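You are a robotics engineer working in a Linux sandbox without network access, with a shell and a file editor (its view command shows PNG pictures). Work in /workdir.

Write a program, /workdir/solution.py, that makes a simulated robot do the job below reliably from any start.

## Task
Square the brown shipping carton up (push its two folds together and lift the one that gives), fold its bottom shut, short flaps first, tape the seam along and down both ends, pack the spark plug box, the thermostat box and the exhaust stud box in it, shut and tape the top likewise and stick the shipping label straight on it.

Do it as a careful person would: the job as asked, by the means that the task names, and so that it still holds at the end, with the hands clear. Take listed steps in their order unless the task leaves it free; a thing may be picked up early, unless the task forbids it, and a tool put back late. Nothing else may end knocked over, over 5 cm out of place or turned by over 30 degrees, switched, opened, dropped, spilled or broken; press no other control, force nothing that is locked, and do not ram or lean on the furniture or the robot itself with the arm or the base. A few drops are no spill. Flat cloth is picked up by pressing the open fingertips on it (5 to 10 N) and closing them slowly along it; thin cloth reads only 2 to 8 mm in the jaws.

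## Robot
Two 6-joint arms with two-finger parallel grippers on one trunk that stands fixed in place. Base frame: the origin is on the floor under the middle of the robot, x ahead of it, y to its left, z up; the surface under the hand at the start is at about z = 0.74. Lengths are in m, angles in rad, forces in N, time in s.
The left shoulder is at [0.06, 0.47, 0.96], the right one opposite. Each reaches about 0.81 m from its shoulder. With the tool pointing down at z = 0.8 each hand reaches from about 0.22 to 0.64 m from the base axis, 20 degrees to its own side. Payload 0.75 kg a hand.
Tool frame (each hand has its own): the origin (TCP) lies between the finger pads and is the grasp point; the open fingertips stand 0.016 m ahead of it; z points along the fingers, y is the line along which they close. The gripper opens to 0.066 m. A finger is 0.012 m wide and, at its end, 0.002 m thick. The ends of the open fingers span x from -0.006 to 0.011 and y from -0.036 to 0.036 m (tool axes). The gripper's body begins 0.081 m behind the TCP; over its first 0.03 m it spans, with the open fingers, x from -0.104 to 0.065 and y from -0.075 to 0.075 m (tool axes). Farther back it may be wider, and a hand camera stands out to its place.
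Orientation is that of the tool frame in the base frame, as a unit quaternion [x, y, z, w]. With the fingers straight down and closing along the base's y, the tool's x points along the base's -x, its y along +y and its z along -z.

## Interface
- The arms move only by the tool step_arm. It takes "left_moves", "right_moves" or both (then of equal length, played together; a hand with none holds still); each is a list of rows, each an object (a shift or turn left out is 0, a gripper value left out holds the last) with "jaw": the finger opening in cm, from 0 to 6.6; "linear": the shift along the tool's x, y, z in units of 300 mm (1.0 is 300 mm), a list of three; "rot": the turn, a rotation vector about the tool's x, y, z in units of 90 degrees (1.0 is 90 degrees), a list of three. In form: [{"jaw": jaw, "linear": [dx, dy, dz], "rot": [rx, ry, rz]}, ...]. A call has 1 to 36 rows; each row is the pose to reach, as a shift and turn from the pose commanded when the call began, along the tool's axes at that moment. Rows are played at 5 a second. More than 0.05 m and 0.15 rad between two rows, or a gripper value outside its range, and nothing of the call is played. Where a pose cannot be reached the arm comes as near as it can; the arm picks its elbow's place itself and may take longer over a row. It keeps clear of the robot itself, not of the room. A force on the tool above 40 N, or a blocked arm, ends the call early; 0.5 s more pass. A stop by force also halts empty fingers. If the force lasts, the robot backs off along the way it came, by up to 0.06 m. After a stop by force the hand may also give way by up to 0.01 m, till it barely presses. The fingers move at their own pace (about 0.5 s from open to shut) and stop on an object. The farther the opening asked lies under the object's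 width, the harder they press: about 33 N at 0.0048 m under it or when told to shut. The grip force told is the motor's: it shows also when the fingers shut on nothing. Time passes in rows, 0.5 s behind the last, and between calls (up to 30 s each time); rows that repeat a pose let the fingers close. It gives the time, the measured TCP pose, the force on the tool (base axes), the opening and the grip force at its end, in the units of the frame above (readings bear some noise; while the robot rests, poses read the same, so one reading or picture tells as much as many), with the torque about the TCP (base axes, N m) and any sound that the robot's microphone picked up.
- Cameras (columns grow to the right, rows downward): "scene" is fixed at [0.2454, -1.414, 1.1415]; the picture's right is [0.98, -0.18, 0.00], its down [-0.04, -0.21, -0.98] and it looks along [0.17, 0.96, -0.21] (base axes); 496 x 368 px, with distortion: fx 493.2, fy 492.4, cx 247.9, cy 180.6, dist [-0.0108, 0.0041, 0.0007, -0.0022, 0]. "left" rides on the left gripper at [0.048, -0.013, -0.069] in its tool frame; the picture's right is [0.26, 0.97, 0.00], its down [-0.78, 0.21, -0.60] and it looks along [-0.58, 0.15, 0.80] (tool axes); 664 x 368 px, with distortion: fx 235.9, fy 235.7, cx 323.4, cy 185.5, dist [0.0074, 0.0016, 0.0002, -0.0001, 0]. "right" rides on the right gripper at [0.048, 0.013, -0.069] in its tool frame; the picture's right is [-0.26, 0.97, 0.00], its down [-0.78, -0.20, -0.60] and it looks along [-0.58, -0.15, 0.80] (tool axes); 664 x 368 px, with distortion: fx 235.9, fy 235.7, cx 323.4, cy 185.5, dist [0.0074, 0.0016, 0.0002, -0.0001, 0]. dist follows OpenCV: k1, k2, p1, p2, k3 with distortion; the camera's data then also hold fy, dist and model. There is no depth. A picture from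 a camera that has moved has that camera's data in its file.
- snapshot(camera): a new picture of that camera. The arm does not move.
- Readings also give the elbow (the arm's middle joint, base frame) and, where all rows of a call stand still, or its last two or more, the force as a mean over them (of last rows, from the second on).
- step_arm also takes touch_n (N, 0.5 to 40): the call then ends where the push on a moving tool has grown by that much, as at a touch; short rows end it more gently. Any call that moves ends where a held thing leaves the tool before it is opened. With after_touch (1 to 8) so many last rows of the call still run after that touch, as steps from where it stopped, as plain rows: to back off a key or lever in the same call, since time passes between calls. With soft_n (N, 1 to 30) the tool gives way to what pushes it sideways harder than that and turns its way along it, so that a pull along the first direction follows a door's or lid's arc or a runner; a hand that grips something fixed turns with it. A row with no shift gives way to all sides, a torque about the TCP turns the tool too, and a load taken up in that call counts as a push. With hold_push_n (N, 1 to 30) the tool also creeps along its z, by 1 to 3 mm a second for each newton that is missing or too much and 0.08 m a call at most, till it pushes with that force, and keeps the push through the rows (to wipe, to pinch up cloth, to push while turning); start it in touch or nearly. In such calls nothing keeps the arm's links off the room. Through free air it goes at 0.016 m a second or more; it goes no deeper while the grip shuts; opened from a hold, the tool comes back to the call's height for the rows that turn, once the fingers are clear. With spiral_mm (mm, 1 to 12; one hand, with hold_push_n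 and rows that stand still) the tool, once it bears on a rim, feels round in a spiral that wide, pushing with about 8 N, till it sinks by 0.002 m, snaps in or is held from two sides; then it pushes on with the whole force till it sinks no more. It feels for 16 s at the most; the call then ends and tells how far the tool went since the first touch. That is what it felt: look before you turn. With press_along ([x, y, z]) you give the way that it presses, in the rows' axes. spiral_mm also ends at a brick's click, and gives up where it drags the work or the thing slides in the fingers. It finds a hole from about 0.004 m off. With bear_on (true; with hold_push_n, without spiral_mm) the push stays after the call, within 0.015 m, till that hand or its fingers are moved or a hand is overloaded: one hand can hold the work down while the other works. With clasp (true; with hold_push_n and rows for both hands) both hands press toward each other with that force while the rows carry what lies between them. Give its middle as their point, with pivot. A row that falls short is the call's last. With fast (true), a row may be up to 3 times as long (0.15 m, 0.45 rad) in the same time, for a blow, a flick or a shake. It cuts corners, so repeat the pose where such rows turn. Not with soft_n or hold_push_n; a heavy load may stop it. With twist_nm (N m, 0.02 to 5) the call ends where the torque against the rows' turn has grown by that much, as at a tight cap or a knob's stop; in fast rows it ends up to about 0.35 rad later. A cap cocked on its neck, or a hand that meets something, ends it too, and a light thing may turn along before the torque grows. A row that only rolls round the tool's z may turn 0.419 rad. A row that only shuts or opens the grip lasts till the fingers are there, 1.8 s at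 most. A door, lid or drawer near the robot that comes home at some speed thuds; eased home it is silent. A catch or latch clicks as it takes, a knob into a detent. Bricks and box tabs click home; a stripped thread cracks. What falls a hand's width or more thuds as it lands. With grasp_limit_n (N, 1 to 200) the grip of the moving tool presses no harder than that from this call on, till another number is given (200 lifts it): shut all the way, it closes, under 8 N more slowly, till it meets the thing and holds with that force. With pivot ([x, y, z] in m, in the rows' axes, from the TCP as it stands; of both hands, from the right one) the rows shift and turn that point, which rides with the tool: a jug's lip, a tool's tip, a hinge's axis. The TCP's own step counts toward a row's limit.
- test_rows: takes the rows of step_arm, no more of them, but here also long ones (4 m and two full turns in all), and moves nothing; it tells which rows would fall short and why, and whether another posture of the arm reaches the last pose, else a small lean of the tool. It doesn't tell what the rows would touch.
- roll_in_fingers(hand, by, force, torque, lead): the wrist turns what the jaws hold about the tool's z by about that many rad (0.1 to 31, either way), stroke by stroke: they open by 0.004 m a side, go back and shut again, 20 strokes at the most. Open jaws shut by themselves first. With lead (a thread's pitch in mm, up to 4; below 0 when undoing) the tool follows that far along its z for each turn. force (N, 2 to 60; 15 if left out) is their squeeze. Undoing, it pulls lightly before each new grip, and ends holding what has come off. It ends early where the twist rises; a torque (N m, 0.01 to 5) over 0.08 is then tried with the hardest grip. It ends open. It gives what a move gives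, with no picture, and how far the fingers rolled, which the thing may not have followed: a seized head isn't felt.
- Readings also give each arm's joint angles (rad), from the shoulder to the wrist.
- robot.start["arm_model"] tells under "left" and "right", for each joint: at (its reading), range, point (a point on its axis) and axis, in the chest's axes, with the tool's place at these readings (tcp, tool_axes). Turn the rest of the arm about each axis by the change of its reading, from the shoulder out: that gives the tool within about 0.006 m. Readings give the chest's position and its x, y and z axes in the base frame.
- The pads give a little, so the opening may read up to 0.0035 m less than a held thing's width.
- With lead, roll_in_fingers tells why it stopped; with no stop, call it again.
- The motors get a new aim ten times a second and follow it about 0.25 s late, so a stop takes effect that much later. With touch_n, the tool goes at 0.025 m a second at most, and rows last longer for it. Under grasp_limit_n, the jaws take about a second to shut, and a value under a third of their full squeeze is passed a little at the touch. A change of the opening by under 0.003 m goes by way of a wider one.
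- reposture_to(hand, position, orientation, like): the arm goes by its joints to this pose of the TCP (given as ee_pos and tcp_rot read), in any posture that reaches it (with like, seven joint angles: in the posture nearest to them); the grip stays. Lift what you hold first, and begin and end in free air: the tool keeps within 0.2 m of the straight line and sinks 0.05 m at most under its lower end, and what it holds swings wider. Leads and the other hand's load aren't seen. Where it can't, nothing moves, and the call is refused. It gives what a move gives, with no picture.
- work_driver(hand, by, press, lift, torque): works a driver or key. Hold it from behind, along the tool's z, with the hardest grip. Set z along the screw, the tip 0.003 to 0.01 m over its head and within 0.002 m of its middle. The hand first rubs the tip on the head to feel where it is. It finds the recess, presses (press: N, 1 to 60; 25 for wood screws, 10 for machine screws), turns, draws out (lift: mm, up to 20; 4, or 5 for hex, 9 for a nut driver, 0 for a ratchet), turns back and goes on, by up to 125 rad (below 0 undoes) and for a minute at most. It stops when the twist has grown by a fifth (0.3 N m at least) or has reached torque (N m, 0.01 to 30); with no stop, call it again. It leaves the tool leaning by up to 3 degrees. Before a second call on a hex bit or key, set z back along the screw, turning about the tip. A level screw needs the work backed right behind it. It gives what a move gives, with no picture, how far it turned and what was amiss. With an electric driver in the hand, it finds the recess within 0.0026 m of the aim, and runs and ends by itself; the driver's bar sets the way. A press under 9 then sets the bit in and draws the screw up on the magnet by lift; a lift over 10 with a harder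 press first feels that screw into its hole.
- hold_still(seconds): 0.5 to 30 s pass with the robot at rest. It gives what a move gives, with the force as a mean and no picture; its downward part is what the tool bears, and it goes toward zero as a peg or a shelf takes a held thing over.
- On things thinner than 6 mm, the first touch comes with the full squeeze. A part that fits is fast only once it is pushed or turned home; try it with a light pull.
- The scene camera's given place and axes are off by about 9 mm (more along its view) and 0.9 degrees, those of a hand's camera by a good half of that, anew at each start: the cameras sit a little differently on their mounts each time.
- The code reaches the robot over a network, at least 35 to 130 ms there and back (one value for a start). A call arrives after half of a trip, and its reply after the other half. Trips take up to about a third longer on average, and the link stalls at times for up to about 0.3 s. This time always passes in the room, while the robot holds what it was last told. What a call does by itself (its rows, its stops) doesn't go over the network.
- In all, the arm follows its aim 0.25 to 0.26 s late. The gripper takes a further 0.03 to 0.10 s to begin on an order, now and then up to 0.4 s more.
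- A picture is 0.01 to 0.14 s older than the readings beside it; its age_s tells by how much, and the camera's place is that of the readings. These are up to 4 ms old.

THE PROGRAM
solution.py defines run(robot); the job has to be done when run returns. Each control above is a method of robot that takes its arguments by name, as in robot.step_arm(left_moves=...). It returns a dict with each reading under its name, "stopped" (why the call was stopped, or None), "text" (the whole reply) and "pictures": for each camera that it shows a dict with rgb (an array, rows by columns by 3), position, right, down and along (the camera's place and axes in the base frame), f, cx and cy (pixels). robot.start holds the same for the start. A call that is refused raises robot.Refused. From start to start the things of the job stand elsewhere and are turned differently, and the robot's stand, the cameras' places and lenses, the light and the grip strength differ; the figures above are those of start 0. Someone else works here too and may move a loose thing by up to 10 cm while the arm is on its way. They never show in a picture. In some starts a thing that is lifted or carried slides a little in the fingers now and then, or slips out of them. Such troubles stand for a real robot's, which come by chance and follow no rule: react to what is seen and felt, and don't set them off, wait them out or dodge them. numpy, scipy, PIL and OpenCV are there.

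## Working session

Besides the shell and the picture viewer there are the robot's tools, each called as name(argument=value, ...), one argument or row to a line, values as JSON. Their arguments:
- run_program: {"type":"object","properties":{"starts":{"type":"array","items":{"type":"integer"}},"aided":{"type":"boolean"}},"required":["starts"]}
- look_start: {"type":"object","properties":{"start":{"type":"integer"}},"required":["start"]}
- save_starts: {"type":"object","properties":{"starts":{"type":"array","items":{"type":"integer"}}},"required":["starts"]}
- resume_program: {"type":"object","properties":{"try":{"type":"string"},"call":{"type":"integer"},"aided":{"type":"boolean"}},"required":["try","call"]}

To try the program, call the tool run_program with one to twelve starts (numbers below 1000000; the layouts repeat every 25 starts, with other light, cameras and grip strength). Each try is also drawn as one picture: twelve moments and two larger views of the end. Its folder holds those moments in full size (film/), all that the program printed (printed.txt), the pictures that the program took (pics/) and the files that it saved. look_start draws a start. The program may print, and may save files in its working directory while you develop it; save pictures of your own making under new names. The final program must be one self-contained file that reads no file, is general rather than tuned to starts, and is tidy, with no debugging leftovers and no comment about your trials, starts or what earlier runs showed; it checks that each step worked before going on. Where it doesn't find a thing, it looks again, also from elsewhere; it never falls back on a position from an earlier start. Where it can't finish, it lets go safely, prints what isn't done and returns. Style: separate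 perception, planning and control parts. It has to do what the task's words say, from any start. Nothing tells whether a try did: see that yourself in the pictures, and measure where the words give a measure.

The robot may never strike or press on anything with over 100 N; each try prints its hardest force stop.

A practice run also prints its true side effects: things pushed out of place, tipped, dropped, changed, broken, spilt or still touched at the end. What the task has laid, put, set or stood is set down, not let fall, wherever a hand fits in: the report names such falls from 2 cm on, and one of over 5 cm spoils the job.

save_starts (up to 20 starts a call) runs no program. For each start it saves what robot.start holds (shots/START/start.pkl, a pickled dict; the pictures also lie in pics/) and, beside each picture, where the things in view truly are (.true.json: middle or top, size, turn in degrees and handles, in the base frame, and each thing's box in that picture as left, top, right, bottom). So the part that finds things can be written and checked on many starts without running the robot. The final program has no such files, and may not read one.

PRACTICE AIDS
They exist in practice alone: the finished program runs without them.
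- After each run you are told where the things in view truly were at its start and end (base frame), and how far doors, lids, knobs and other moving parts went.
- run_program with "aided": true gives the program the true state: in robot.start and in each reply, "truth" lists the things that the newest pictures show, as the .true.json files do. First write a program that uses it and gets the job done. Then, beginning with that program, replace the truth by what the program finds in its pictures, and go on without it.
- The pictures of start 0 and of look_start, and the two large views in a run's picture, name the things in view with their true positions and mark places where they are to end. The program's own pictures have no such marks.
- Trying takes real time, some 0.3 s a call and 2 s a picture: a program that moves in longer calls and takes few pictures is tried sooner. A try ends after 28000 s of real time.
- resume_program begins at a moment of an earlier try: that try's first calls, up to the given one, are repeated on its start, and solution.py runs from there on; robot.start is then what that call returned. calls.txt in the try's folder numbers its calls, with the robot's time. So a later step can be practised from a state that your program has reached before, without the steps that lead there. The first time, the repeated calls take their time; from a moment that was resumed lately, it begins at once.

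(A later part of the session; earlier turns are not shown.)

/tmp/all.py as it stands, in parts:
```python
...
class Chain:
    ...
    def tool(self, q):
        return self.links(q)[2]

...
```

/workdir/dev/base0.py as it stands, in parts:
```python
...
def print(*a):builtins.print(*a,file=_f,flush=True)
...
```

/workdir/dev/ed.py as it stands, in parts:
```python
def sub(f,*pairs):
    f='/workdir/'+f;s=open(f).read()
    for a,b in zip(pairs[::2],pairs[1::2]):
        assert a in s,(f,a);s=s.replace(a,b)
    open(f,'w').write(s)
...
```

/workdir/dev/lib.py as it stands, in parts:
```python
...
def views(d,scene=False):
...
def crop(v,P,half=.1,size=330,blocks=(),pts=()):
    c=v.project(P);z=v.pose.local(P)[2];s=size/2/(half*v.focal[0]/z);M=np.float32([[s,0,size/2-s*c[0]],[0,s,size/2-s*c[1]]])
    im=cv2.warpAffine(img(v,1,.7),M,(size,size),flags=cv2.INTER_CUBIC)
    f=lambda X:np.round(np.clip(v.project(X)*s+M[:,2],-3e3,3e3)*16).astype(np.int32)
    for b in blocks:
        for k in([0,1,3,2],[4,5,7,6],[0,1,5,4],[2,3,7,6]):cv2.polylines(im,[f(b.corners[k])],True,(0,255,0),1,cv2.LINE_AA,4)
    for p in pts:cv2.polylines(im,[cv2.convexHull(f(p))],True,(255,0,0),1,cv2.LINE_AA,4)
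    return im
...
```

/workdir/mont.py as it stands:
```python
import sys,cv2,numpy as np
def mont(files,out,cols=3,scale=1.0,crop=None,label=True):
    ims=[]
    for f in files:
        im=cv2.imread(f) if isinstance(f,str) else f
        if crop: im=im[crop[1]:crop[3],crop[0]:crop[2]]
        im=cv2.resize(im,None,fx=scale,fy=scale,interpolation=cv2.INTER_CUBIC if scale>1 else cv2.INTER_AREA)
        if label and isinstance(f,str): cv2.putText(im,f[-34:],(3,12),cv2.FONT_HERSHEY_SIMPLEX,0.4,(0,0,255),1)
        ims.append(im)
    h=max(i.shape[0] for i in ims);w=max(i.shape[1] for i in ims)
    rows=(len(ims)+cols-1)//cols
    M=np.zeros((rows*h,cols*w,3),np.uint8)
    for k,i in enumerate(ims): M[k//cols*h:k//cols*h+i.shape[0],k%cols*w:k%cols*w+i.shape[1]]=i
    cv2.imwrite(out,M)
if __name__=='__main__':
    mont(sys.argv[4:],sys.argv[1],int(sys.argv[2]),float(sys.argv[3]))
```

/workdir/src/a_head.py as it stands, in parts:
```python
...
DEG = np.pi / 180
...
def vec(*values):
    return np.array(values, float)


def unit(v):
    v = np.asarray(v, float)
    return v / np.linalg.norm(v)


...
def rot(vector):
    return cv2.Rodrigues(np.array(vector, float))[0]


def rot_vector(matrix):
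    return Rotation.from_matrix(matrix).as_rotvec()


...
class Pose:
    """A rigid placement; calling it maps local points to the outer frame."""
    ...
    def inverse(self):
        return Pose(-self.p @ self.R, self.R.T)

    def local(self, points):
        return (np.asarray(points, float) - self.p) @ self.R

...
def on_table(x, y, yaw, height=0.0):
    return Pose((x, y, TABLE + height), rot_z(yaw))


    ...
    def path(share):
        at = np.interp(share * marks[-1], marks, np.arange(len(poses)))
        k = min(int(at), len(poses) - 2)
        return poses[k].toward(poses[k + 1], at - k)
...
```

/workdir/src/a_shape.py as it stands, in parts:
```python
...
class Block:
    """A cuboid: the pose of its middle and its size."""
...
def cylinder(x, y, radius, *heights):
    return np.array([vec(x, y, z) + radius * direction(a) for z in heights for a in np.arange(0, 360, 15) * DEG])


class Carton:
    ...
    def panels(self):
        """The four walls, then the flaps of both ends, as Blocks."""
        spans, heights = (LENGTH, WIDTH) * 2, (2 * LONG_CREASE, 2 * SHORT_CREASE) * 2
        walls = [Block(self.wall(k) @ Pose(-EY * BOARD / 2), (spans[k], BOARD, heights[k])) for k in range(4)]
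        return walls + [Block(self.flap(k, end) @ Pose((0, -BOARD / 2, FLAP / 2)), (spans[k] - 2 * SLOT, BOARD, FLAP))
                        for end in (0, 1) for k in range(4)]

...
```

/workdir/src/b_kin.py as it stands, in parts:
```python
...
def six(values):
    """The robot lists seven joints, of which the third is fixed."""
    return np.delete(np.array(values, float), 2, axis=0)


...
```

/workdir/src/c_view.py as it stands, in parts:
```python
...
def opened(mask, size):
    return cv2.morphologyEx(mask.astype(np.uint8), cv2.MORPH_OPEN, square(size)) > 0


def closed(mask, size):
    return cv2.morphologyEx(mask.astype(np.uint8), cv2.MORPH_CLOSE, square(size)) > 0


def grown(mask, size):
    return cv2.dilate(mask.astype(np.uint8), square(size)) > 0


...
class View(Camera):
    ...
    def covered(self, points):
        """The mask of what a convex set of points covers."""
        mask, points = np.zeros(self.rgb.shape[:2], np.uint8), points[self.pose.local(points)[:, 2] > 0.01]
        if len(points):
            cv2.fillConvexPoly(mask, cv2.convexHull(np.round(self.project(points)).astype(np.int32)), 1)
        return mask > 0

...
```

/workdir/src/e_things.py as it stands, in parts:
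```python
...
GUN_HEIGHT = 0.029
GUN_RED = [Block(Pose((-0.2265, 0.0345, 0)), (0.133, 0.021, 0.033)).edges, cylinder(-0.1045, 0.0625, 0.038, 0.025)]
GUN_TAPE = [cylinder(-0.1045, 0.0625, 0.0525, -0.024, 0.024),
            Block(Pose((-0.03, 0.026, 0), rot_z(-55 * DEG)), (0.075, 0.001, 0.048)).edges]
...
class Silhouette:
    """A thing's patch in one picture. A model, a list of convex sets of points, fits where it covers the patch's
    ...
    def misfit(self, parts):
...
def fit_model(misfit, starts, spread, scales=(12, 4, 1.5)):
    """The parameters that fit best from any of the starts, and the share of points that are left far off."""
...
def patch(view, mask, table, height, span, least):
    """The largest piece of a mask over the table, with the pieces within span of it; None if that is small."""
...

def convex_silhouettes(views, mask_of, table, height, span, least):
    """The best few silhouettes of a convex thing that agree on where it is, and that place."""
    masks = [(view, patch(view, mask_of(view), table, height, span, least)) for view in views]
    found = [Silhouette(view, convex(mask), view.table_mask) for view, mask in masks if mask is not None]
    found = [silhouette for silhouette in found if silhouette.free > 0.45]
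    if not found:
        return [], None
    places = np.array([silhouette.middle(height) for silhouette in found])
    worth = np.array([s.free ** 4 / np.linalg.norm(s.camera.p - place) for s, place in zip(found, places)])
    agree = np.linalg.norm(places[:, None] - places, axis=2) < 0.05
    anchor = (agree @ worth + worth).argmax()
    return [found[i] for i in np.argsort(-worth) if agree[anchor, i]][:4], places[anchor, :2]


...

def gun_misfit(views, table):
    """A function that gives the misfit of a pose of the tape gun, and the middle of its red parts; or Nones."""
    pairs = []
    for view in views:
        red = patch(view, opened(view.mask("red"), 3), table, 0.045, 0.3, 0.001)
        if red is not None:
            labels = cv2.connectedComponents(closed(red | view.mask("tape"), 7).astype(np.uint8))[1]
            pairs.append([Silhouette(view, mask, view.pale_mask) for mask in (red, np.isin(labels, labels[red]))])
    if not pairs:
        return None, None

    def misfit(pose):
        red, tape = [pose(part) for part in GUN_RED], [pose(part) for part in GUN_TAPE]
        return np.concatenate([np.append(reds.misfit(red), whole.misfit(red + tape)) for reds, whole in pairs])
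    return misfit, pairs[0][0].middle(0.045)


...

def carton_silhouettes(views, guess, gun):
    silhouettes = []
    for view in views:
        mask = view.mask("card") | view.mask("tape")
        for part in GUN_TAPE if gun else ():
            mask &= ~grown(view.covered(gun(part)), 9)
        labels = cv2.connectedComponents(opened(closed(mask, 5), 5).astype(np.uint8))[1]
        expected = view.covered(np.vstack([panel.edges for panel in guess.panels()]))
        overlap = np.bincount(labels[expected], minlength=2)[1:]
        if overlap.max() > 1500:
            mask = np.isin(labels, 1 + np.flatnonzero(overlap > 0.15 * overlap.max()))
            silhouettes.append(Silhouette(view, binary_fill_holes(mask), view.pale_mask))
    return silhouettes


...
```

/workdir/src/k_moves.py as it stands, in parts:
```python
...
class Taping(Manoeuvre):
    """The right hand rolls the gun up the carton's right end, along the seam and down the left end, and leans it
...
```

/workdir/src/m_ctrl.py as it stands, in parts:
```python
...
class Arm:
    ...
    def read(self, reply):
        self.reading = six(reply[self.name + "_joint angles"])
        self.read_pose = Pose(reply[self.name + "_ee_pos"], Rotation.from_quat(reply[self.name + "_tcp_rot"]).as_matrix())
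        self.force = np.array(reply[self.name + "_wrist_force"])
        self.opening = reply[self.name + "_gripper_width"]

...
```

View /workdir/v/a.png

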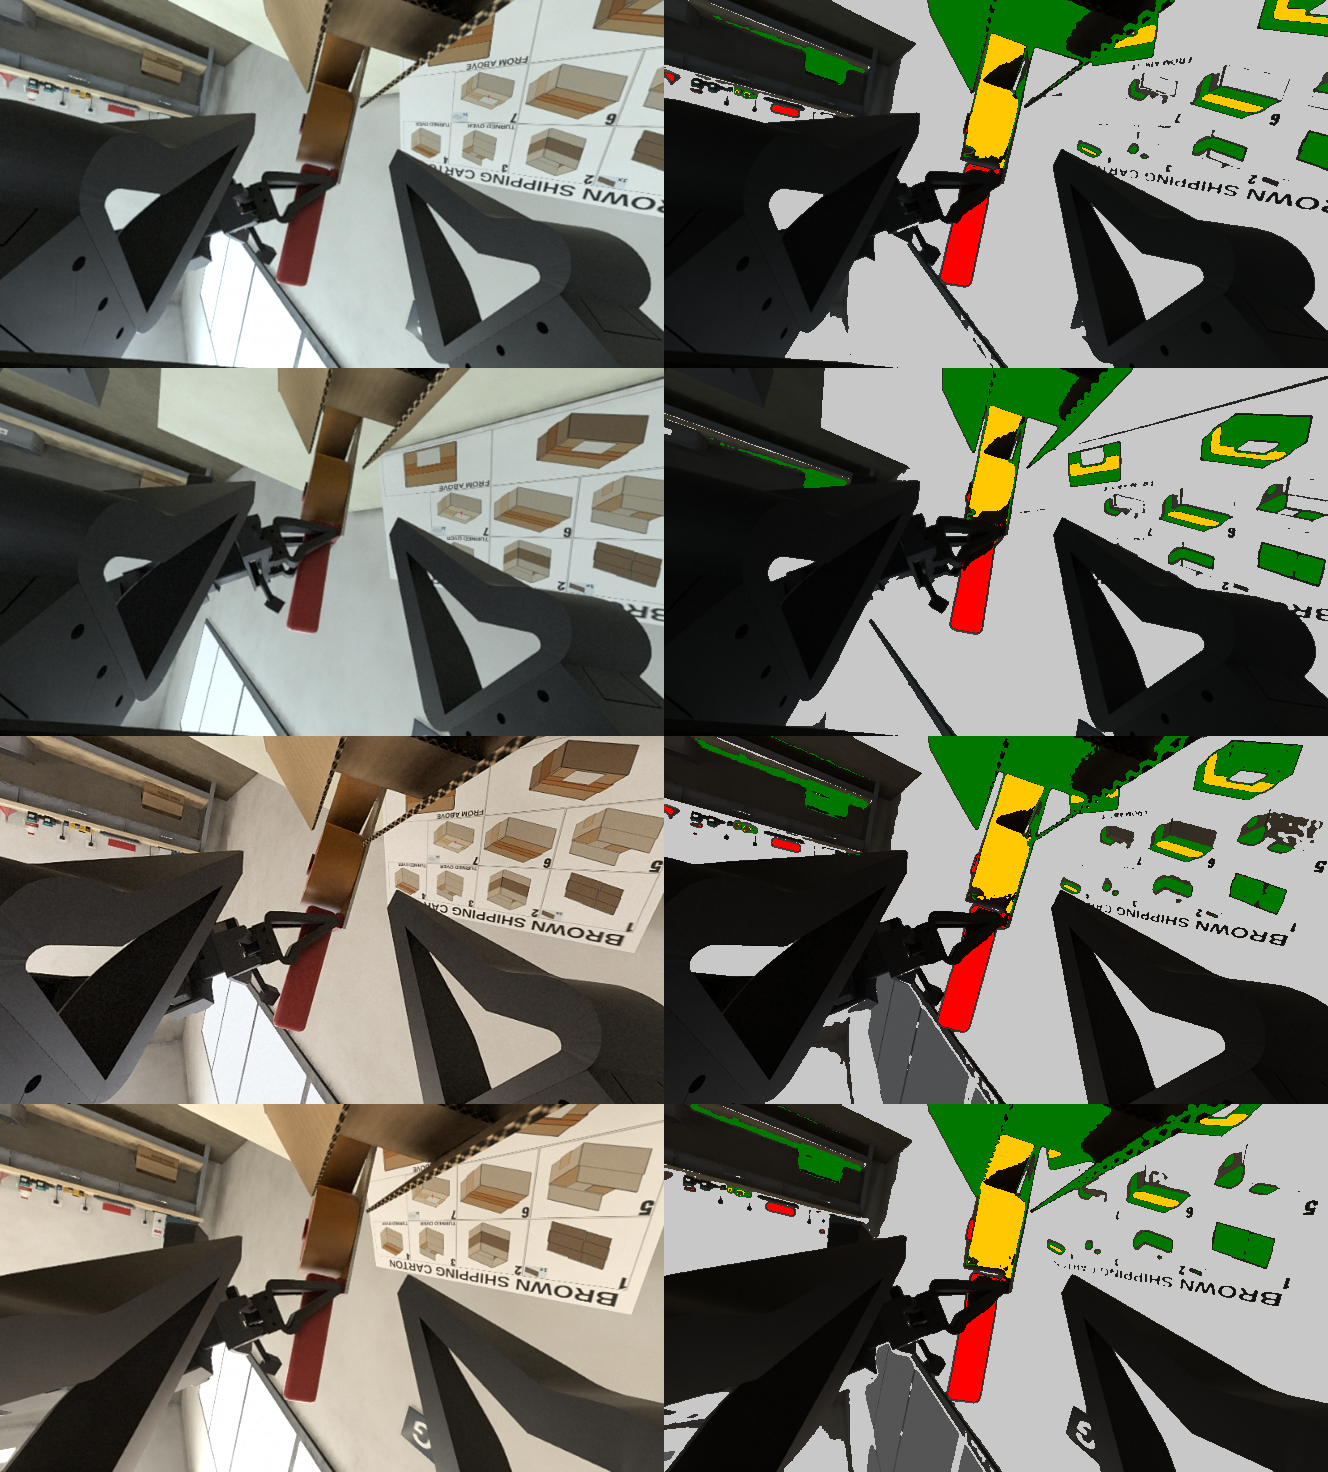

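```bash
cd /workdir; export OMP_NUM_THREADS=1; cat dev/ed.py; python3 - <<'E'
import sys;sys.path.insert(0,'dev')
from ed import *
s=open('src/e_things.py').read()
a=s.index('def gun_misfit');b=s.index('def carton_silhouettes')
s=s[:a]+'''def gun_silhouettes(view, red):
    """The Silhouettes of the tape gun's red parts, and of those together with its tape."""
    labels = cv2.connectedComponents(closed(red | view.mask("tape"), 7).astype(np.uint8))[1]
    return [Silhouette(view, mask, view.pale_mask) for mask in (red, np.isin(labels, labels[red]))]


def gun_misfit(pairs, pose):
    red, tape = [pose(part) for part in GUN_RED], [pose(part) for part in GUN_TAPE]
    return np.concatenate([np.append(reds.misfit(red), whole.misfit(red + tape)) for reds, whole in pairs])


def find_gun(views, table):
    """The pose of the tape gun where it lies on the table, or None."""
    reds = [(view, patch(view, opened(view.mask("red"), 3), table, 0.045, 0.3, 0.001)) for view in views]
    pairs = [gun_silhouettes(view, red) for view, red in reds if red is not None]
    if not pairs:
        return None

    def pose(place):
        return on_table(*place, GUN_HEIGHT) @ Pose((0.17, -0.045, 0))
    middle = pairs[0][0].middle(0.045)
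    place, off = fit_model(lambda place: gun_misfit(pairs, pose(place)), [(*middle[:2], yaw) for yaw in np.arange(-2, 4)],
                           vec(0.05, 0.05, 1))
    return pose(place) if off < 0.15 else None


def track_gun(view, expected):
    """The pose of the tape gun in the other hand, or None. It may have slid and turned between the pads."""
    silhouettes = []
    for colour, part in (("red", GUN_RED[0]), ("tape", GUN_TAPE[0])):
        mask = pieces_at(opened(closed(view.mask(colour), 3), 3), grown(view.covered(expected(part)), 15), 400)
        if mask is None:
            return None
        silhouettes.append(Silhouette(view, mask, view.pale_mask))
    pads = Pose((-0.18, 0.035, 0))

    def pose(e):
        return expected @ pads @ Pose(e[:3], rot(e[3:])) @ pads.inverse()
    e, off = fit_model(lambda e: gun_misfit([silhouettes], pose(e)), [np.zeros(6)], vec(0.01, 0.0005, 0.004, 0.002, 0.08, 0.002))
    return pose(e) if off < 0.3 else None


'''+s[b:]
s=s.replace('''        labels = cv2.connectedComponents(opened(closed(mask, 5), 5).astype(np.uint8))[1]
        expected = view.covered(np.vstack([panel.edges for panel in guess.panels()]))
        overlap = np.bincount(labels[expected], minlength=2)[1:]
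        if overlap.max() > 1500:
            mask = np.isin(labels, 1 + np.flatnonzero(overlap > 0.15 * overlap.max()))
            silhouettes''','''        expected = view.covered(np.vstack([panel.edges for panel in guess.panels()]))
        mask = pieces_at(opened(closed(mask, 5), 5), expected, 1500)
        if mask is not None:
            silhouettes''')
s=s.replace('''def convex_silhouettes(''','''def pieces_at(mask, expected, least):
    """The pieces of a mask that overlap most with where a thing is expected; None if by fewer pixels than least."""
    labels = cv2.connectedComponents(mask.astype(np.uint8))[1]
    overlap = np.bincount(labels[expected], minlength=2)[1:]
    return np.isin(labels, 1 + np.flatnonzero(overlap > 0.15 * overlap.max())) if overlap.max() > least else None


def convex_silhouettes(''')
open('src/e_things.py','w').write(s)
E
cat > /tmp/g1.py <<'E'
exec(open('/workdir/dev/lib.py').read())
def hgun(P,T):
    g=T['red tape gun'];c,h=np.array(g['centre']),np.array(g['handles'][0]);a=P.R@unit((.0934,.017,0));b=unit(c-h)
    RR=rot(np.cross(a,b))@P.R;return Pose((c+h)/2-RR@vec(-.1425-.0467,.053-.0085,0),RR)
ims=[]
for d,n in (('047_start2',187),('047_start2',397),('047_start13',184),('047_start19',222)):
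    v=[v for v in views(d) if v.n<=n and v.chain.name=='left'][-1]
    c=v.chains['right'];E=c.tool(six(v.state['right_joint angles'])+c.errors[:6])@Taping.GRIP.inverse()
    G=track_gun(v,E);Tg=hgun(E,v.T)
    print(d,(E.local(Tg.p)*1e3).round(),(rot_vector(E.R.T@Tg.R)/DEG).round(1),G and ((E.local(G.p)*1e3).round(),(rot_vector(E.R.T@G.R)/DEG).round(1)))
    ims.append(crop(v,E((-.15,.04,0)),.19,600,pts=[G(p) for p in GUN_RED+GUN_TAPE]))
cv2.imwrite('/workdir/v/a.png',np.hstack([i[:,150:450] for i in ims]))
E
python3 /tmp/g1.py
```

```text
def sub(f,*pairs):
    f='/workdir/'+f;s=open(f).read()
    for a,b in zip(pairs[::2],pairs[1::2]):
        assert a in s,(f,a);s=s.replace(a,b)
    open(f,'w').write(s)
def cut(f,a,b,new):
    f='/workdir/'+f;s=open(f).read();i=s.index(a);j=s.index(b,i+1) if b else len(s);open(f,'w').write(s[:i]+new+s[j:])
047_start2 [ 6. -3. -0.] [-0.1  0.6 -0.2] (array([ 5.,  0., -3.]), array([-0. ,  1.1, -0. ]))
047_start2 [ 5. -4. -1.] [-0.1  0.5 -0.3] (array([ 3., -0., -4.]), array([-0. ,  0.9, -0. ]))
047_start13 [  0.  -2. -17.] [-0.8  4.4 -0.3] (array([ -1.,   0., -20.]), array([-0. ,  4.7, -0. ]))
047_start19 [ 2. -2. -3.] [-0.   0.   0.1] (array([  0.,   0., -11.]), array([-0. ,  1.2, -0. ]))
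```

View /workdir/v/a.png

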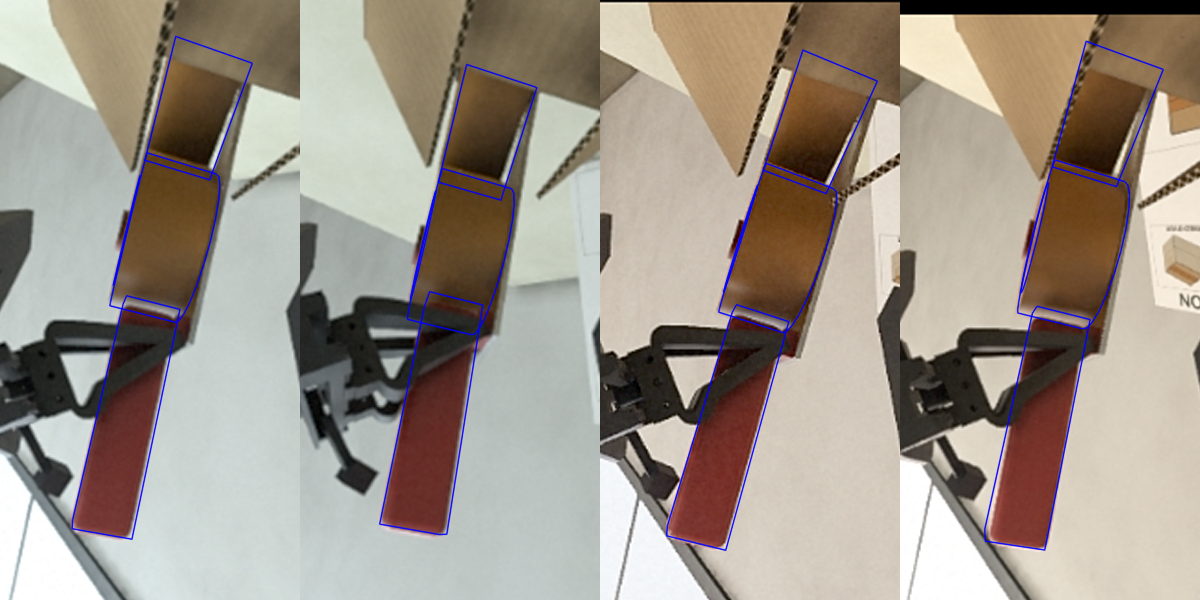

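```bash
cd /workdir; export OMP_NUM_THREADS=1; python3 - <<'E'
import sys;sys.path.insert(0,'dev')
from ed import *
sub('src/e_things.py','''GUN_RED = [Block(Pose((-0.2265, 0.0345, 0)), (0.133, 0.021, 0.033)).edges, cylinder(-0.1045, 0.0625, 0.038, 0.025)]''',
'''GUN_RED = [Block(Pose((-0.2265, 0.0345, 0)), (0.133, 0.021, 0.032)).edges, cylinder(-0.1045, 0.0625, 0.038, 0.025),
           Block(Pose((-0.172, 0.0345, -0.02)), (0.024, 0.021, 0.014)).corners, cylinder(-0.1045, 0.0625, 0.016, 0.029)[::3]]''')
E
python3 /tmp/g1.py
```

```text
047_start2 [ 6. -3. -0.] [-0.1  0.6 -0.2] (array([ 5.,  0., -3.]), array([-0. ,  1.2,  0. ]))
047_start2 [ 5. -4. -1.] [-0.1  0.5 -0.3] (array([ 3., -0., -4.]), array([-0.,  1., -0.]))
047_start13 [  0.  -2. -17.] [-0.8  4.4 -0.3] (array([ -1.,   0., -20.]), array([-0. ,  4.8,  0. ]))
047_start19 [ 2. -2. -3.] [-0.   0.   0.1] (array([ 0.,  0., -9.]), array([-0. ,  0.9,  0. ]))
```

View /workdir/v/a.png

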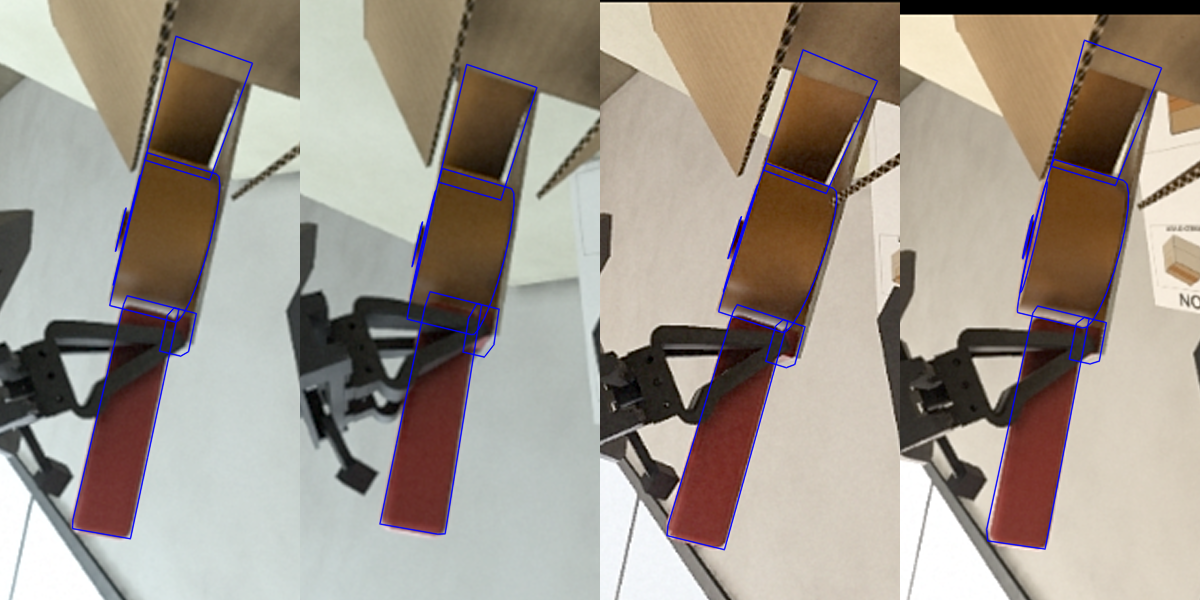

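```bash
cd /workdir; export OMP_NUM_THREADS=1; for k in 5 7 9; do sed -i -E "s/pieces_at\(opened\((closed\()?view.mask\(colour\)(, 3\))?, [0-9]\)/pieces_at(opened(view.mask(colour), $k)/" src/e_things.py; grep -n "pieces_at(opened(view" src/e_things.py; python3 /tmp/g1.py; done
```

```text
183:        mask = pieces_at(opened(view.mask(colour), 5), grown(view.covered(expected(part)), 15), 400)
047_start2 [ 6. -3. -0.] [-0.1  0.6 -0.2] (array([ 5.,  0., -4.]), array([-0. ,  1.4,  0. ]))
047_start2 [ 5. -4. -1.] [-0.1  0.5 -0.3] (array([ 3.,  0., -6.]), array([-0. ,  1.4,  0. ]))
047_start13 [  0.  -2. -17.] [-0.8  4.4 -0.3] (array([ -1.,  -0., -22.]), array([-0. ,  5.3, -0. ]))
047_start19 [ 2. -2. -3.] [-0.   0.   0.1] (array([  0.,   0., -10.]), array([-0.,  1.,  0.]))
183:        mask = pieces_at(opened(view.mask(colour), 7), grown(view.covered(expected(part)), 15), 400)
047_start2 [ 6. -3. -0.] [-0.1  0.6 -0.2] (array([ 5.,  0., -5.]), array([-0. ,  1.6,  0. ]))
047_start2 [ 5. -4. -1.] [-0.1  0.5 -0.3] (array([ 3.,  0., -5.]), array([-0. ,  1.4,  0. ]))
047_start13 [  0.  -2. -17.] [-0.8  4.4 -0.3] (array([ -1.,  -0., -22.]), array([-0. ,  5.3,  0. ]))
047_start19 [ 2. -2. -3.] [-0.   0.   0.1] (array([  1.,  -0., -10.]), array([-0.,  1.,  0.]))
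183:        mask = pieces_at(opened(view.mask(colour), 9), grown(view.covered(expected(part)), 15), 400)
047_start2 [ 6. -3. -0.] [-0.1  0.6 -0.2] (array([ 5.,  0., -5.]), array([-0. ,  1.6,  0. ]))
047_start2 [ 5. -4. -1.] [-0.1  0.5 -0.3] (array([ 3.,  0., -6.]), array([-0. ,  1.4,  0. ]))
047_start13 [  0.  -2. -17.] [-0.8  4.4 -0.3] (array([ -0.,  -0., -22.]), array([-0. ,  5.4,  0. ]))
047_start19 [ 2. -2. -3.] [-0.   0.   0.1] (array([  0.,   0., -10.]), array([-0. ,  0.9,  0. ]))
```

```bash
cd /workdir; export OMP_NUM_THREADS=1; sed -i "s/pieces_at(opened(view.mask(colour), 9)/pieces_at(opened(closed(view.mask(colour), 3), 3)/" src/e_things.py; grep -l "lost its hold" runs/04[4-7]*/out.txt; grep -h TROUBLE runs/04[4-7]*/out.txt | cut -d' ' -f3-12 | sort | uniq -c | sort -rn | head -20; for s in 2 19 13; do echo == $s; grep -E "swing|carton \(|DONE fold|TROUBLE" runs/047_start$s/out.txt | cut -c1-150 | sed -n '2,40p'; done
```

```text
runs/047_start13/out.txt
      7 TROUBLE stopped in row 5 (left hand): the held thing
      4 TROUBLE the carton is not between the hands clasp:2028<bear:2350<bring_to:2368<fold_short_flaps:2393
      3 TROUBLE the fingers missed the flap seize:2013<stand_up:2368
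      3 TROUBLE stopped in row 7 (right hand): the force on
      3 TROUBLE stopped in row 4 (right hand): the force on
      1 TROUBLE the thermostat box has been moved take:2288<pack:2474
      1 TROUBLE the thermostat box has been moved take:2252<clear_table:2238<place_flat_carton:2276<square_up:2298
      1 TROUBLE the right arm cannot work at [0.487 -0.118 0.84
      1 TROUBLE the right arm cannot work at [0.47 -0.04 0.913]
      1 TROUBLE the right arm cannot work at [0.462 -0.049 0.913]
      1 TROUBLE the right arm cannot work at [0.461 -0.051 0.913]
      1 TROUBLE the right arm cannot work at [0.459 -0.05 0.913]
      1 TROUBLE the left hand has lost its hold play:1973<move:1977<take:2292<clear_table:2274<place_flat_carton:2308<square_up:2331
      1 TROUBLE the carton has not stayed open square_up:2324
      1 TROUBLE the carton does not stand stand_up:2378
      1 TROUBLE stopped in row 5 (right hand): the force on
      1 TROUBLE stopped in row 3 (right hand): the force on
      1 TROUBLE stopped in row 3 (left hand): the force on
== 2
[124 209s] carton (362,21,866 -74) t0 sk69 fl 0,0,-1,0 err 3,0,0.0 sk 0 fl 0,0,-1,1
[133 224s] swing 90 (365,18,866 -80) t0 sk89 fl -2,86,-2,82 l lag 1,8,-9 F 8,-12,2 r lag -1,-3,-8 F 14,16,4
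[136 228s] swing 158 (364,20,867 -79) t0 sk89 fl -2,150,-2,151 l lag 0,9,-8 F 12,-17,0 r lag 7,-9,-3 F -5,4,-8
[137 231s] swing 70 (365,21,866 -78) t0 sk88 fl -1,83,-1,85 l lag -1,0,-1 F 11,-13,-1 r lag 2,-2,0 F 15,17,2
[141 236s] carton (365,21,866 -78) t0 sk88 fl -1,83,-1,85 err 3,-1,-0.2 sk 2 fl 0,7,0,5
[141 236s] DONE fold the short flaps of the bottom cpu 1
[149 246s] swing 0 (364,21,866 -77) t0 sk88 fl -1,83,-1,85 l lag -1,-1,2 F 20,-12,-1 r lag 1,-1,-6 F -5,-17,-3
[150 248s] swing 100 (363,24,866 -77) t0 sk89 fl 87,90,87,90 l lag -6,-1,-9 F 5,0,8 r lag 4,-3,-10 F -1,8,11
[151 250s] swing 40 (364,21,866 -77) t0 sk90 fl 43,86,43,86 l lag 2,1,3 F -12,9,-1 r lag 0,3,2 F 7,19,0
[155 255s] carton (364,21,866 -77) t0 sk90 fl 43,86,43,86 err 3,2,-1.3 sk 0 fl -3,4,-1,4
[155 255s] DONE fold the long flaps of the bottom cpu 1
[169 278s] carton (379,-173,866 -62) t0 sk89 fl 42,87,42,87 err 2,0,-0.6 sk 0 fl 0,3,1,3
[237 411s] carton (372,-159,866 -62) t0 sk88 fl 90,90,90,90 err 2,1,0.5 sk 1 fl 0,0,0,0
[256 451s] carton (362,16,793 -75) t0 sk92 fl 1,0,0,0 err 2,1,-0.5 sk -1 fl -1,-4,-3,0
[266 466s] swing -100 (362,13,793 -77) t0 sk92 fl -105,0,-100,0 l lag 2,8,-10 F 1,-5,9 r lag -4,-2,-8 F 6,6,9
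[267 468s] swing -30 (362,15,793 -76) t0 sk92 fl -54,0,-51,0 l lag -2,-2,3 F 16,-12,-3 r lag 2,1,4 F -10,-14,0
[271 472s] carton (362,15,793 -76) t0 sk92 fl -54,0,-51,0 err 2,2,0.3 sk -1 fl 0,1,-2,1
[319 541s] TROUBLE the thermostat box has been moved take:2288<pack:2474
[340 576s] carton (364,11,793 -76) t0 sk92 fl -53,0,-51,0 err 3,2,1.1 sk -1 fl -2,3,-1,2
[347 588s] swing 90 (366,10,792 -76) t0 sk92 fl -53,87,-51,82 l lag -6,5,-10 F 6,-4,9 r lag 4,-3,-2 F -8,-4,4
[350 593s] swing 158 (366,11,793 -76) t0 sk92 fl -53,152,-51,148 l lag -3,7,-7 F -8,5,-1 r lag 9,-8,0 F -5,3,-4
[351 596s] swing 70 (367,11,792 -75) t0 sk92 fl -53,82,-51,83 l lag -2,0,0 F 10,-13,-4 r lag 3,1,10 F 15,17,-4
[355 600s] carton (367,11,792 -75) t0 sk92 fl -53,82,-51,83 err 3,1,0.4 sk -2 fl -1,8,-3,7
[355 600s] DONE fold the short flaps of the top cpu 1
[362 610s] swing 0 (371,15,792 -77) t0 sk92 fl -1,82,-2,83 l lag -5,-3,0 F 18,-8,-2 r lag -3,-2,-14 F -5,-14,13
[363 613s] swing 100 (371,13,792 -77) t0 sk90 fl 90,90,88,90 l lag -5,-1,-6 F 3,1,8 r lag -3,0,-6 F 0,6,10
[364 615s] swing 40 (371,13,792 -77) t0 sk90 fl 38,86,40,86 l lag 1,1,-3 F -13,8,1 r lag -1,1,2 F 8,20,-3
[368 620s] carton (371,13,792 -77) t0 sk90 fl 38,86,38,86 err 1,-1,0.4 sk 0 fl 3,4,2,4
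[368 620s] DONE fold the long flaps of the top cpu 1
[380 641s] carton (380,-171,792 -63) t0 sk90 fl 37,86,38,86 err 3,0,0.2 sk 0 fl 4,4,1,4
[445 773s] carton (376,-162,792 -63) t0 sk90 fl 90,90,90,90 err 2,0,-0.1 sk 0 fl 0,0,0,0
== 19
[159 273s] carton (380,1,866 -67) t0 sk69 fl 1,0,-1,0 err 2,-2,0.6 sk 1 fl -1,1,1,1
[168 288s] swing 90 (383,-4,866 -72) t0 sk87 fl -2,86,-2,87 l lag -6,5,-15 F 4,-5,13 r lag 2,-5,-7 F -16,-12,2
[171 293s] swing 158 (380,0,867 -71) t0 sk90 fl -2,151,-1,150 l lag -6,8,-13 F 14,-20,1 r lag 12,-13,1 F 13,24,-1
[172 296s] swing 70 (382,1,866 -70) t0 sk87 fl -1,88,-1,85 l lag -5,-1,-4 F 10,-11,-1 r lag 1,-1,4 F 13,11,-2
[176 300s] carton (382,1,866 -70) t0 sk87 fl -1,88,-1,85 err 3,-4,0.8 sk 2 fl 0,2,0,5
[176 300s] DONE fold the short flaps of the bottom cpu 1
[184 310s] swing 0 (382,1,866 -70) t0 sk87 fl 0,88,0,85 l lag -1,-1,2 F 20,-11,0 r lag 2,0,0 F -7,-14,-2
[185 313s] swing 100 (386,3,866 -69) t0 sk90 fl 88,90,86,90 l lag -4,1,-10 F 4,1,8 r lag 3,-3,-7 F -3,2,11
[186 316s] swing 40 (386,0,866 -68) t0 sk90 fl 44,86,43,86 l lag 1,1,-2 F -11,9,-1 r lag -3,1,1 F 8,18,0
[190 320s] carton (386,0,866 -68) t0 sk90 fl 44,86,43,86 err 1,-1,0.4 sk 0 fl 0,4,0,4
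[190 320s] DONE fold the long flaps of the bottom cpu 1
[204 342s] carton (360,-169,866 -63) t0 sk90 fl 43,86,42,86 err 2,-2,0.3 sk 0 fl 1,4,2,4
[273 481s] carton (354,-160,866 -62) t0 sk89 fl 90,90,90,90 err 1,-2,-0.2 sk 0 fl 0,0,0,0
[293 523s] carton (380,-1,793 -66) t0 sk91 fl 1,0,0,0 err 1,-1,0.2 sk 0 fl 0,1,1,1
[301 537s] swing -100 (379,-5,793 -67) t0 sk91 fl -101,0,-101,0 l lag 4,9,-8 F 2,-5,9 r lag -6,-3,-7 F 5,3,9
[302 539s] swing -30 (378,-4,793 -66) t0 sk91 fl -53,0,-51,0 l lag 1,0,4 F 14,-12,-4 r lag 0,-1,0 F -11,-10,0
[306 544s] carton (378,-5,793 -66) t0 sk91 fl -53,0,-51,0 err 1,-2,0.1 sk 0 fl 0,0,-1,1
[377 653s] swing 90 (380,-4,792 -66) t0 sk91 fl -53,86,-51,88 l lag -12,2,-10 F 3,-2,9 r lag 4,-4,-3 F -16,-9,4
[380 657s] swing 158 (379,-2,793 -66) t0 sk91 fl -53,151,-51,150 l lag -10,3,-10 F 5,-10,-8 r lag 9,-9,-3 F -11,-1,4
[381 661s] swing 70 (379,-2,792 -66) t0 sk91 fl -53,83,-51,82 l lag -6,-1,-6 F 10,-13,-3 r lag 1,2,3 F 15,13,-5
[385 665s] carton (379,-2,792 -66) t0 sk91 fl -53,83,-51,82 err 1,-1,-0.1 sk 0 fl 0,7,-3,8
[385 665s] DONE fold the short flaps of the top cpu 1
[392 676s] swing 0 (383,2,792 -67) t0 sk91 fl -7,83,-1,82 l lag -6,-3,-14 F 15,-6,3 r lag -2,-2,-19 F -8,-14,15
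[393 678s] TROUBLE stopped in row 7 (right hand): the force on the tool passed its limit at 40 N (the readings are from after the stop); the commanded
[398 684s] carton (381,6,792 -65) t0 sk90 fl 6,83,4,82 err 2,-1,0.3 sk 0 fl -58,7,-49,8
[403 693s] swing 0 (382,6,792 -65) t0 sk90 fl 6,83,4,82 l lag 3,1,4 F 16,-10,-4 r lag 0,1,1 F -5,-14,0
[404 695s] TROUBLE stopped in row 7 (right hand): the force on the tool passed its limit at 40 N (the readings are from after the stop); the commanded
[409 701s] carton (394,22,792 -65) t0 sk90 fl 6,83,5,82 err 0,0,0.8 sk 0 fl -55,7,-48,8
[414 710s] swing 0 (394,23,792 -65) t0 sk90 fl 6,83,6,82 l lag 3,1,8 F 17,-8,-5 r lag 0,0,0 F -6,-14,-1
[415 712s] TROUBLE stopped in row 7 (right hand): the force on the tool passed its limit at 40 N (the readings are from after the stop); the commanded
[420 718s] carton (403,38,792 -64) t0 sk90 fl 6,83,5,82 err 0,0,1.0 sk 1 fl -53,7,-46,8
[420 718s] TROUBLE the right arm cannot work at [0.487 -0.118 0.84 ] ready_for:1883<go:2028<begin:2034<bring_to:2406<fold_long_flaps:2444
== 13
[114 195s] carton (389,-155,816 -90) t90 sk75 fl 0,0,0,0 err 1,0,0.3 sk -1 fl 0,1,1,0
[126 217s] carton (360,21,866 -75) t0 sk72 fl 0,0,0,0 err 1,-1,0.4 sk 0 fl 0,1,-1,0
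[134 231s] swing 90 (361,18,866 -80) t0 sk88 fl -2,92,-2,88 l lag -2,4,-6 F 3,-4,11 r lag 2,-3,-6 F 0,4,9
[137 235s] swing 158 (360,20,868 -79) t1 sk89 fl -2,150,-2,152 l lag -1,7,-5 F 6,-15,-4 r lag 8,-10,-3 F -2,10,-9
[138 238s] swing 70 (362,21,866 -79) t0 sk89 fl -1,84,-1,85 l lag -2,0,-1 F 10,-12,-1 r lag 0,1,0 F 14,15,0
[142 243s] carton (362,21,866 -79) t0 sk89 fl -1,84,-1,85 err 0,-1,0.4 sk 1 fl 1,6,-1,5
[142 243s] DONE fold the short flaps of the bottom cpu 1
[149 252s] swing 0 (362,20,866 -79) t0 sk87 fl 0,84,1,85 l lag -1,-2,7 F 21,-13,-1 r lag 1,0,3 F -7,-15,-1
[150 255s] swing 100 (366,23,866 -78) t0 sk89 fl 90,90,88,90 l lag -4,-3,-6 F 5,-1,9 r lag 4,-4,-6 F -3,3,10
[151 257s] swing 40 (366,21,866 -77) t0 sk89 fl 44,87,44,87 l lag 1,1,-3 F -12,7,-1 r lag -1,-1,-3 F 7,18,-1
[155 263s] carton (366,21,866 -78) t0 sk89 fl 44,87,44,87 err 1,-1,-0.0 sk 0 fl -2,3,-6,3
[155 263s] DONE fold the long flaps of the bottom cpu 1
[166 282s] carton (382,-170,866 -63) t0 sk89 fl 44,87,43,87 err 1,0,0.5 sk 0 fl -1,3,-1,3
[233 422s] carton (341,88,866 -103) t0 sk87 fl 42,90,53,88 err -16,-22,61.1 sk 2 fl 48,0,37,1
[237 427s] TROUBLE the right arm cannot work at [0.459 -0.05 0.913] ready_for:1883<go:2028<begin:2034<bring_to:2406<turn_over:2413
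[242 433s] carton (341,88,866 -103) t0 sk87 fl 42,90,53,88 err 1,-6,57.9 sk 2 fl 48,0,37,1
[242 433s] TROUBLE the right arm cannot work at [0.47 -0.04 0.913] ready_for:1883<go:2028<begin:2034<bring_to:2406<turn_over:2413
[247 439s] carton (341,88,866 -103) t0 sk87 fl 42,90,53,88 err 3,-6,53.8 sk 3 fl 48,0,37,1
[247 439s] TROUBLE the right arm cannot work at [0.462 -0.049 0.913] ready_for:1883<go:2028<begin:2034<bring_to:2406<turn_over:2413
[252 444s] carton (341,88,866 -103) t0 sk87 fl 42,90,53,88 err 2,-7,53.2 sk 3 fl 48,0,37,1
[252 444s] TROUBLE the right arm cannot work at [0.461 -0.051 0.913] ready_for:1883<go:2028<begin:2034<bring_to:2406<turn_over:2413
```

```bash
cd /workdir; export OMP_NUM_THREADS=1; sed -n 4,16p runs/047_start13/out.txt | cut -c1-170; grep -A12 "DONE square" runs/047_start15/out.txt | cut -c1-170;  grep "survey" runs/047_start15/out.txt; grep -h -E "pinched|stood" runs/04[67]*/out.txt | cut -c1-150; cat dev/dry1.py; ls worlds
```

```text
[34 62s] CHECKPOINT 0 61.9
[36 66s] therm (339,101,760 37) tilt 0 err 1,0,-0.1
[40 70s] therm (339,101,760 37) tilt 0 err 1,0,0.0
[43 76s] !! stopped in row 5 (left hand) the held thing left the tool; the commanded pose is now the measured one
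[43 76s] TROUBLE the left hand has lost its hold play:1973<move:1977<take:2292<clear_table:2274<place_flat_carton:2308<square_up:2331
[47 83s] therm (338,102,760 35) tilt 0 err 0,-1,-0.3
[49 84s] therm (338,102,760 35) tilt 0 err 0,-1,0.1
[57 99s] therm (295,437,760 90) tilt 0 err 0,3,0.0
[59 104s] exhau (489,105,755 47) tilt 0 err 2,-1,-0.5
[62 107s] exhau (489,105,755 47) tilt 0 err 1,0,-0.2
[71 122s] exhau (412,438,755 90) tilt 0 err 3,2,0.0
[74 126s] flat (450,-177,746 -58) t90 sk2 fl 0,0,0,0 err 0,0,0.3
[77 131s] confirm [(0.0), (0.0)]
[120 224s] DONE square the carton up cpu 16
[121 226s] CHECKPOINT 1 226.2
[123 230s] confirm [(0.0)]
[125 234s] !! stopped in row 5 (left hand) the held thing left the tool; the commanded pose is now the measured one
[126 235s] pinched left 0.0036 (340,-125,818 -86) t84 sk62 fl 0,0,-13,0 l lag 2,2,1 F 0,-11,-5 r lag -1,4,-1 F -10,-2,-8
[128 241s] stood (388,15,880 -78) t21 sk77 fl 0,0,-14,0 l lag -2,8,-36 F 6,-7,25 r lag -2,3,-2 F -5,-1,-4
[133 247s] carton (310,-22,856 -79) t69 sk68 fl 2,0,-7,-1 err 10,-14,1.6 sk 8 fl -10,0,10,-2
[133 247s] TROUBLE the carton does not stand stand_up:2378
[138 255s] carton (310,-22,856 -79) t69 sk68 fl 2,0,-7,-1 err -26,19,-5.3 sk 8 fl -20,0,10,-1
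[140 261s] confirm [(0.02)]
[143 267s] TROUBLE the fingers missed the flap seize:2013<stand_up:2368
[148 274s] carton (310,-22,856 -79) t70 sk68 fl 2,0,-7,-1 err -31,2,-7.6 sk 11 fl -23,0,10,-1
[150 280s] confirm [(0.03)]
[34 66s] survey flat (368,-216,746 -109) 2,-1,0.2 gun 2,-1,-0.2 feeder -1,3,-2.2 1,1,0.4 1,0,0.1 1,0,-0.8 st (350,-160,740 -84) (360,20,740 -75) (360,-170,740 -63)
[144 273s] pinched left 0.0113 (345,-108,844 -87) t80 sk35 fl 0,0,-15,0 l lag -1,-1,-1 F 0,-3,-7 r lag 1,0,-4 F 7,2,3
[146 279s] stood (370,-4,912 -48) t6 sk68 fl 0,0,-4,0 l lag 3,-2,2 F 2,-3,7 r lag 1,0,-4 F 6,0,2
[119 210s] pinched left 0.0113 (354,-109,848 -85) t76 sk33 fl 0,0,-12,0 l lag -2,0,-6 F 0,-1,-7 r lag 0,3,1 F 7,0,3
[121 217s] stood (355,-2,912 -56) t6 sk66 fl 0,0,-2,0 l lag -1,-2,2 F 3,-3,6 r lag 0,3,1 F 6,0,1
[130 246s] pinched left 0.0113 (340,-98,843 -86) t78 sk35 fl 0,0,-14,0 l lag -2,0,-1 F 0,0,-7 r lag 2,0,-4 F 8,1,4
[132 253s] stood (349,22,909 -56) t6 sk66 fl 0,0,-4,0 l lag 3,0,3 F 2,-4,6 r lag 2,0,-3 F 7,0,4
[129 232s] pinched left 0.0117 (342,-97,840 -80) t78 sk35 fl 0,0,-14,0 l lag -2,-1,-2 F -2,1,-7 r lag 2,0,-3 F 8,2,5
[131 238s] stood (348,4,910 -55) t6 sk66 fl 0,0,-4,0 l lag 0,-1,2 F 2,-2,5 r lag 2,1,-3 F 6,2,2
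[122 213s] pinched left 0.0115 (347,-103,845 -83) t75 sk30 fl 0,0,-12,0 l lag -2,1,-4 F 1,-4,-6 r lag 0,3,0 F 7,0,3
[124 220s] stood (350,20,911 -56) t6 sk63 fl 0,0,-3,0 l lag 1,-1,3 F 1,-2,6 r lag 0,3,0 F 5,0,1
[150 267s] pinched left 0.0118 (330,-101,846 -82) t76 sk32 fl 0,0,-12,0 l lag -3,-1,-4 F 0,-10,-8 r lag 2,1,-1 F 7,1,4
[152 273s] stood (348,3,911 -56) t8 sk64 fl 0,0,-2,0 l lag 2,-2,2 F 2,-2,4 r lag 3,1,-1 F 6,1,2
[146 279s] pinched left 0.0046 (315,-122,827 -95) t81 sk62 fl 0,0,-10,0 l lag -3,-1,1 F 1,-6,-8 r lag 0,2,-1 F 5,1,2
[148 286s] stood (359,23,893 -75) t12 sk70 fl 0,0,-3,0 l lag 2,-1,3 F 2,-2,6 r lag 0,2,-2 F 4,0,0
[151 284s] pinched left 0.0034 (392,-151,820 -90) t85 sk69 fl 0,0,-14,0 l lag -1,2,-2 F 2,-17,-6 r lag 0,2,0 F -7,0,-4
[153 290s] stood (377,1,870 -66) t1 sk71 fl 0,0,-1,0 l lag -1,-1,-3 F 0,0,4 r lag 0,2,0 F -5,0,-2
[99 186s] pinched left 0.0035 (349,-148,820 -87) t84 sk68 fl 0,0,-14,0 l lag 1,2,-5 F 1,1,-6 r lag 0,6,0 F -6,0,-3
[101 196s] stood (360,2,869 -75) t2 sk69 fl 0,0,-1,0 l lag 0,0,-5 F 2,-2,5 r lag -1,6,0 F -4,0,-1
[119 205s] pinched left 0.0035 (388,-154,820 -91) t85 sk72 fl 0,0,-14,0 l lag -2,0,0 F 1,-8,-5 r lag 1,-3,-1 F -6,-1,-4
[121 211s] stood (360,23,868 -75) t1 sk72 fl 0,0,0,0 l lag 0,-1,-1 F 3,-3,7 r lag 1,-3,-1 F -5,0,-2
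[126 235s] pinched left 0.0036 (340,-125,818 -86) t84 sk62 fl 0,0,-13,0 l lag 2,2,1 F 0,-11,-5 r lag -1,4,-1 F -10,-2,-8
[128 241s] stood (388,15,880 -78) t21 sk77 fl 0,0,-14,0 l lag -2,8,-36 F 6,-7,25 r lag -2,3,-2 F -5,-1,-4
[152 261s] pinched left 0.0043 (380,-148,831 -91) t78 sk64 fl 1,0,-7,0 l lag 0,2,-15 F 2,-2,-6 r lag -1,5,0 F -7,-2,-4
[154 268s] stood (378,2,872 -67) t3 sk69 fl 1,0,-1,0 l lag 0,0,-8 F -2,2,2 r lag -1,5,0 F -5,0,-3
[117 197s] pinched left 0.0033 (385,-151,820 -92) t84 sk67 fl 0,0,-14,0 l lag 1,3,-4 F 1,0,-6 r lag -1,3,2 F -9,-3,-8
[119 203s] stood (362,21,868 -74) t1 sk69 fl 0,0,-1,0 l lag -1,0,-1 F 2,-2,6 r lag -2,3,1 F -6,-2,-5
exec(open('/workdir/dev/lib.py').read())
import traceback
def probe(*a):pass
def where(): return '<'.join('%s:%d'%(f.name,f.lineno) for f in traceback.extract_tb(sys.exc_info()[2])[:0:-1])
def job(s):
    global note
    out=[];note=lambda *a:out.append(' '.join(map(str,a))) if a[0]!='TAPE' else 0
    W=pickle.load(open('/workdir/worlds/%d.pkl'%s,'rb'))
    class Fake:
        Refused=RuntimeError;start=START;t=0;n=0;p=0;hops=0
        def step_arm(s,**k):
            r={k:v for k,v in START.items() if 'reach' not in k};s.t+=.6+.2*len(k.get('left_moves',[]));s.n+=1;r['stopped']=None;r['heard']='snap'
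            for a in J.arms:
                r[a.name+'_joint angles']=list(np.insert(a.goal,2,0));w=0;tip=a.aim(FINGERTIP)
                r[a.name+'_ee_pos']=a.aim.p;r[a.name+'_tcp_rot']=Rotation.from_matrix(a.aim.R).as_quat()
                for b in J.world.goods.values():
                    if b.distance(tip)<0:w=b.size[0]
                if J.world.gun and GUN.at(J.world.gun).distance(tip)<.01:w=.022
                if a.jaw==0 and 0<a.opening<.06 and not w and getattr(a,'held',0):w=a.opening
                if a.jaw==0 and not w and J.world.carton and J.world.carton.panels()[6].distance(tip)<.03 and not J.world.carton.upright:w=.003
                a.held=w if a.jaw==0 else 0
                r[a.name+'_gripper_width']=max(a.jaw,w)
            return r
        def reposture_to(s,**k):s.hops+=1;s.t+=2;return s.step_arm()
    R=Fake();J=Job(R);L=J.lookout;w=J.world
    def look(arm):J.pilot.play();R.p+=1
    J.pilot.look=look
    def survey():w.__dict__.update({k:v for k,v in W.__dict__.items()});L.calibration=Calibration([]);L.calibration.places.append(vec(*W.flat.p[:2],W.flat.yaw));L.calibration.relocate=lambda v:True
    L.survey=survey
    G=globals();G['track_carton']=lambda v,g,gun:g[0];G['carton_silhouettes']=lambda *a:[];G['track_gun']=lambda v,e:e;G['measure_tape']=lambda *a:(1,[.05,.05])
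    G['find_goods']=lambda name,views,table,floor=0:w.goods.get(name) if not floor else Block(w.carton.pose,GOODS[name][1]);G['find_gun']=lambda v,table:w.gun;G['find_feeder']=lambda v,table:w.feeder;G['find_label']=lambda v,expected:expected
    G['flap_angle']=lambda *a:np.pi/2
    def clasp(plan,sq):
        J.pilot.move({a:plan.clasp(a,0,.012) for a in J.arms});J.pilot.move({a:plan.clasp(a,0,-.004) for a in J.arms});return -.004
    J.pilot.clasp=clasp
    exec(open('/workdir/dev/dry_patch.py').read(),{**G,**locals()})
    t0=time.time();ts=[]
    try:
        for k,(what,step) in enumerate(J.steps()):J.insist(step,1);ts.append(round(R.t))
    except Exception as e:out.append('END %d %s %r'%(k,where(),e))
    return '%d: %s calls %d pics %d hops %d cpu %d %s'%(s,np.diff([0]+ts).tolist(),R.n,R.p,R.hops,time.time()-t0,'\n     '.join(out[-1:]))
print(*pmap(job,list(map(int,sys.argv[1:])) or sorted(int(f[:-4]) for f in os.listdir('/workdir/worlds'))),sep='\n')
0.pkl
1.pkl
10.pkl
11.pkl
2.pkl
3.pkl
4.pkl
5.pkl
6.pkl
7.pkl
8.pkl
9.pkl
```

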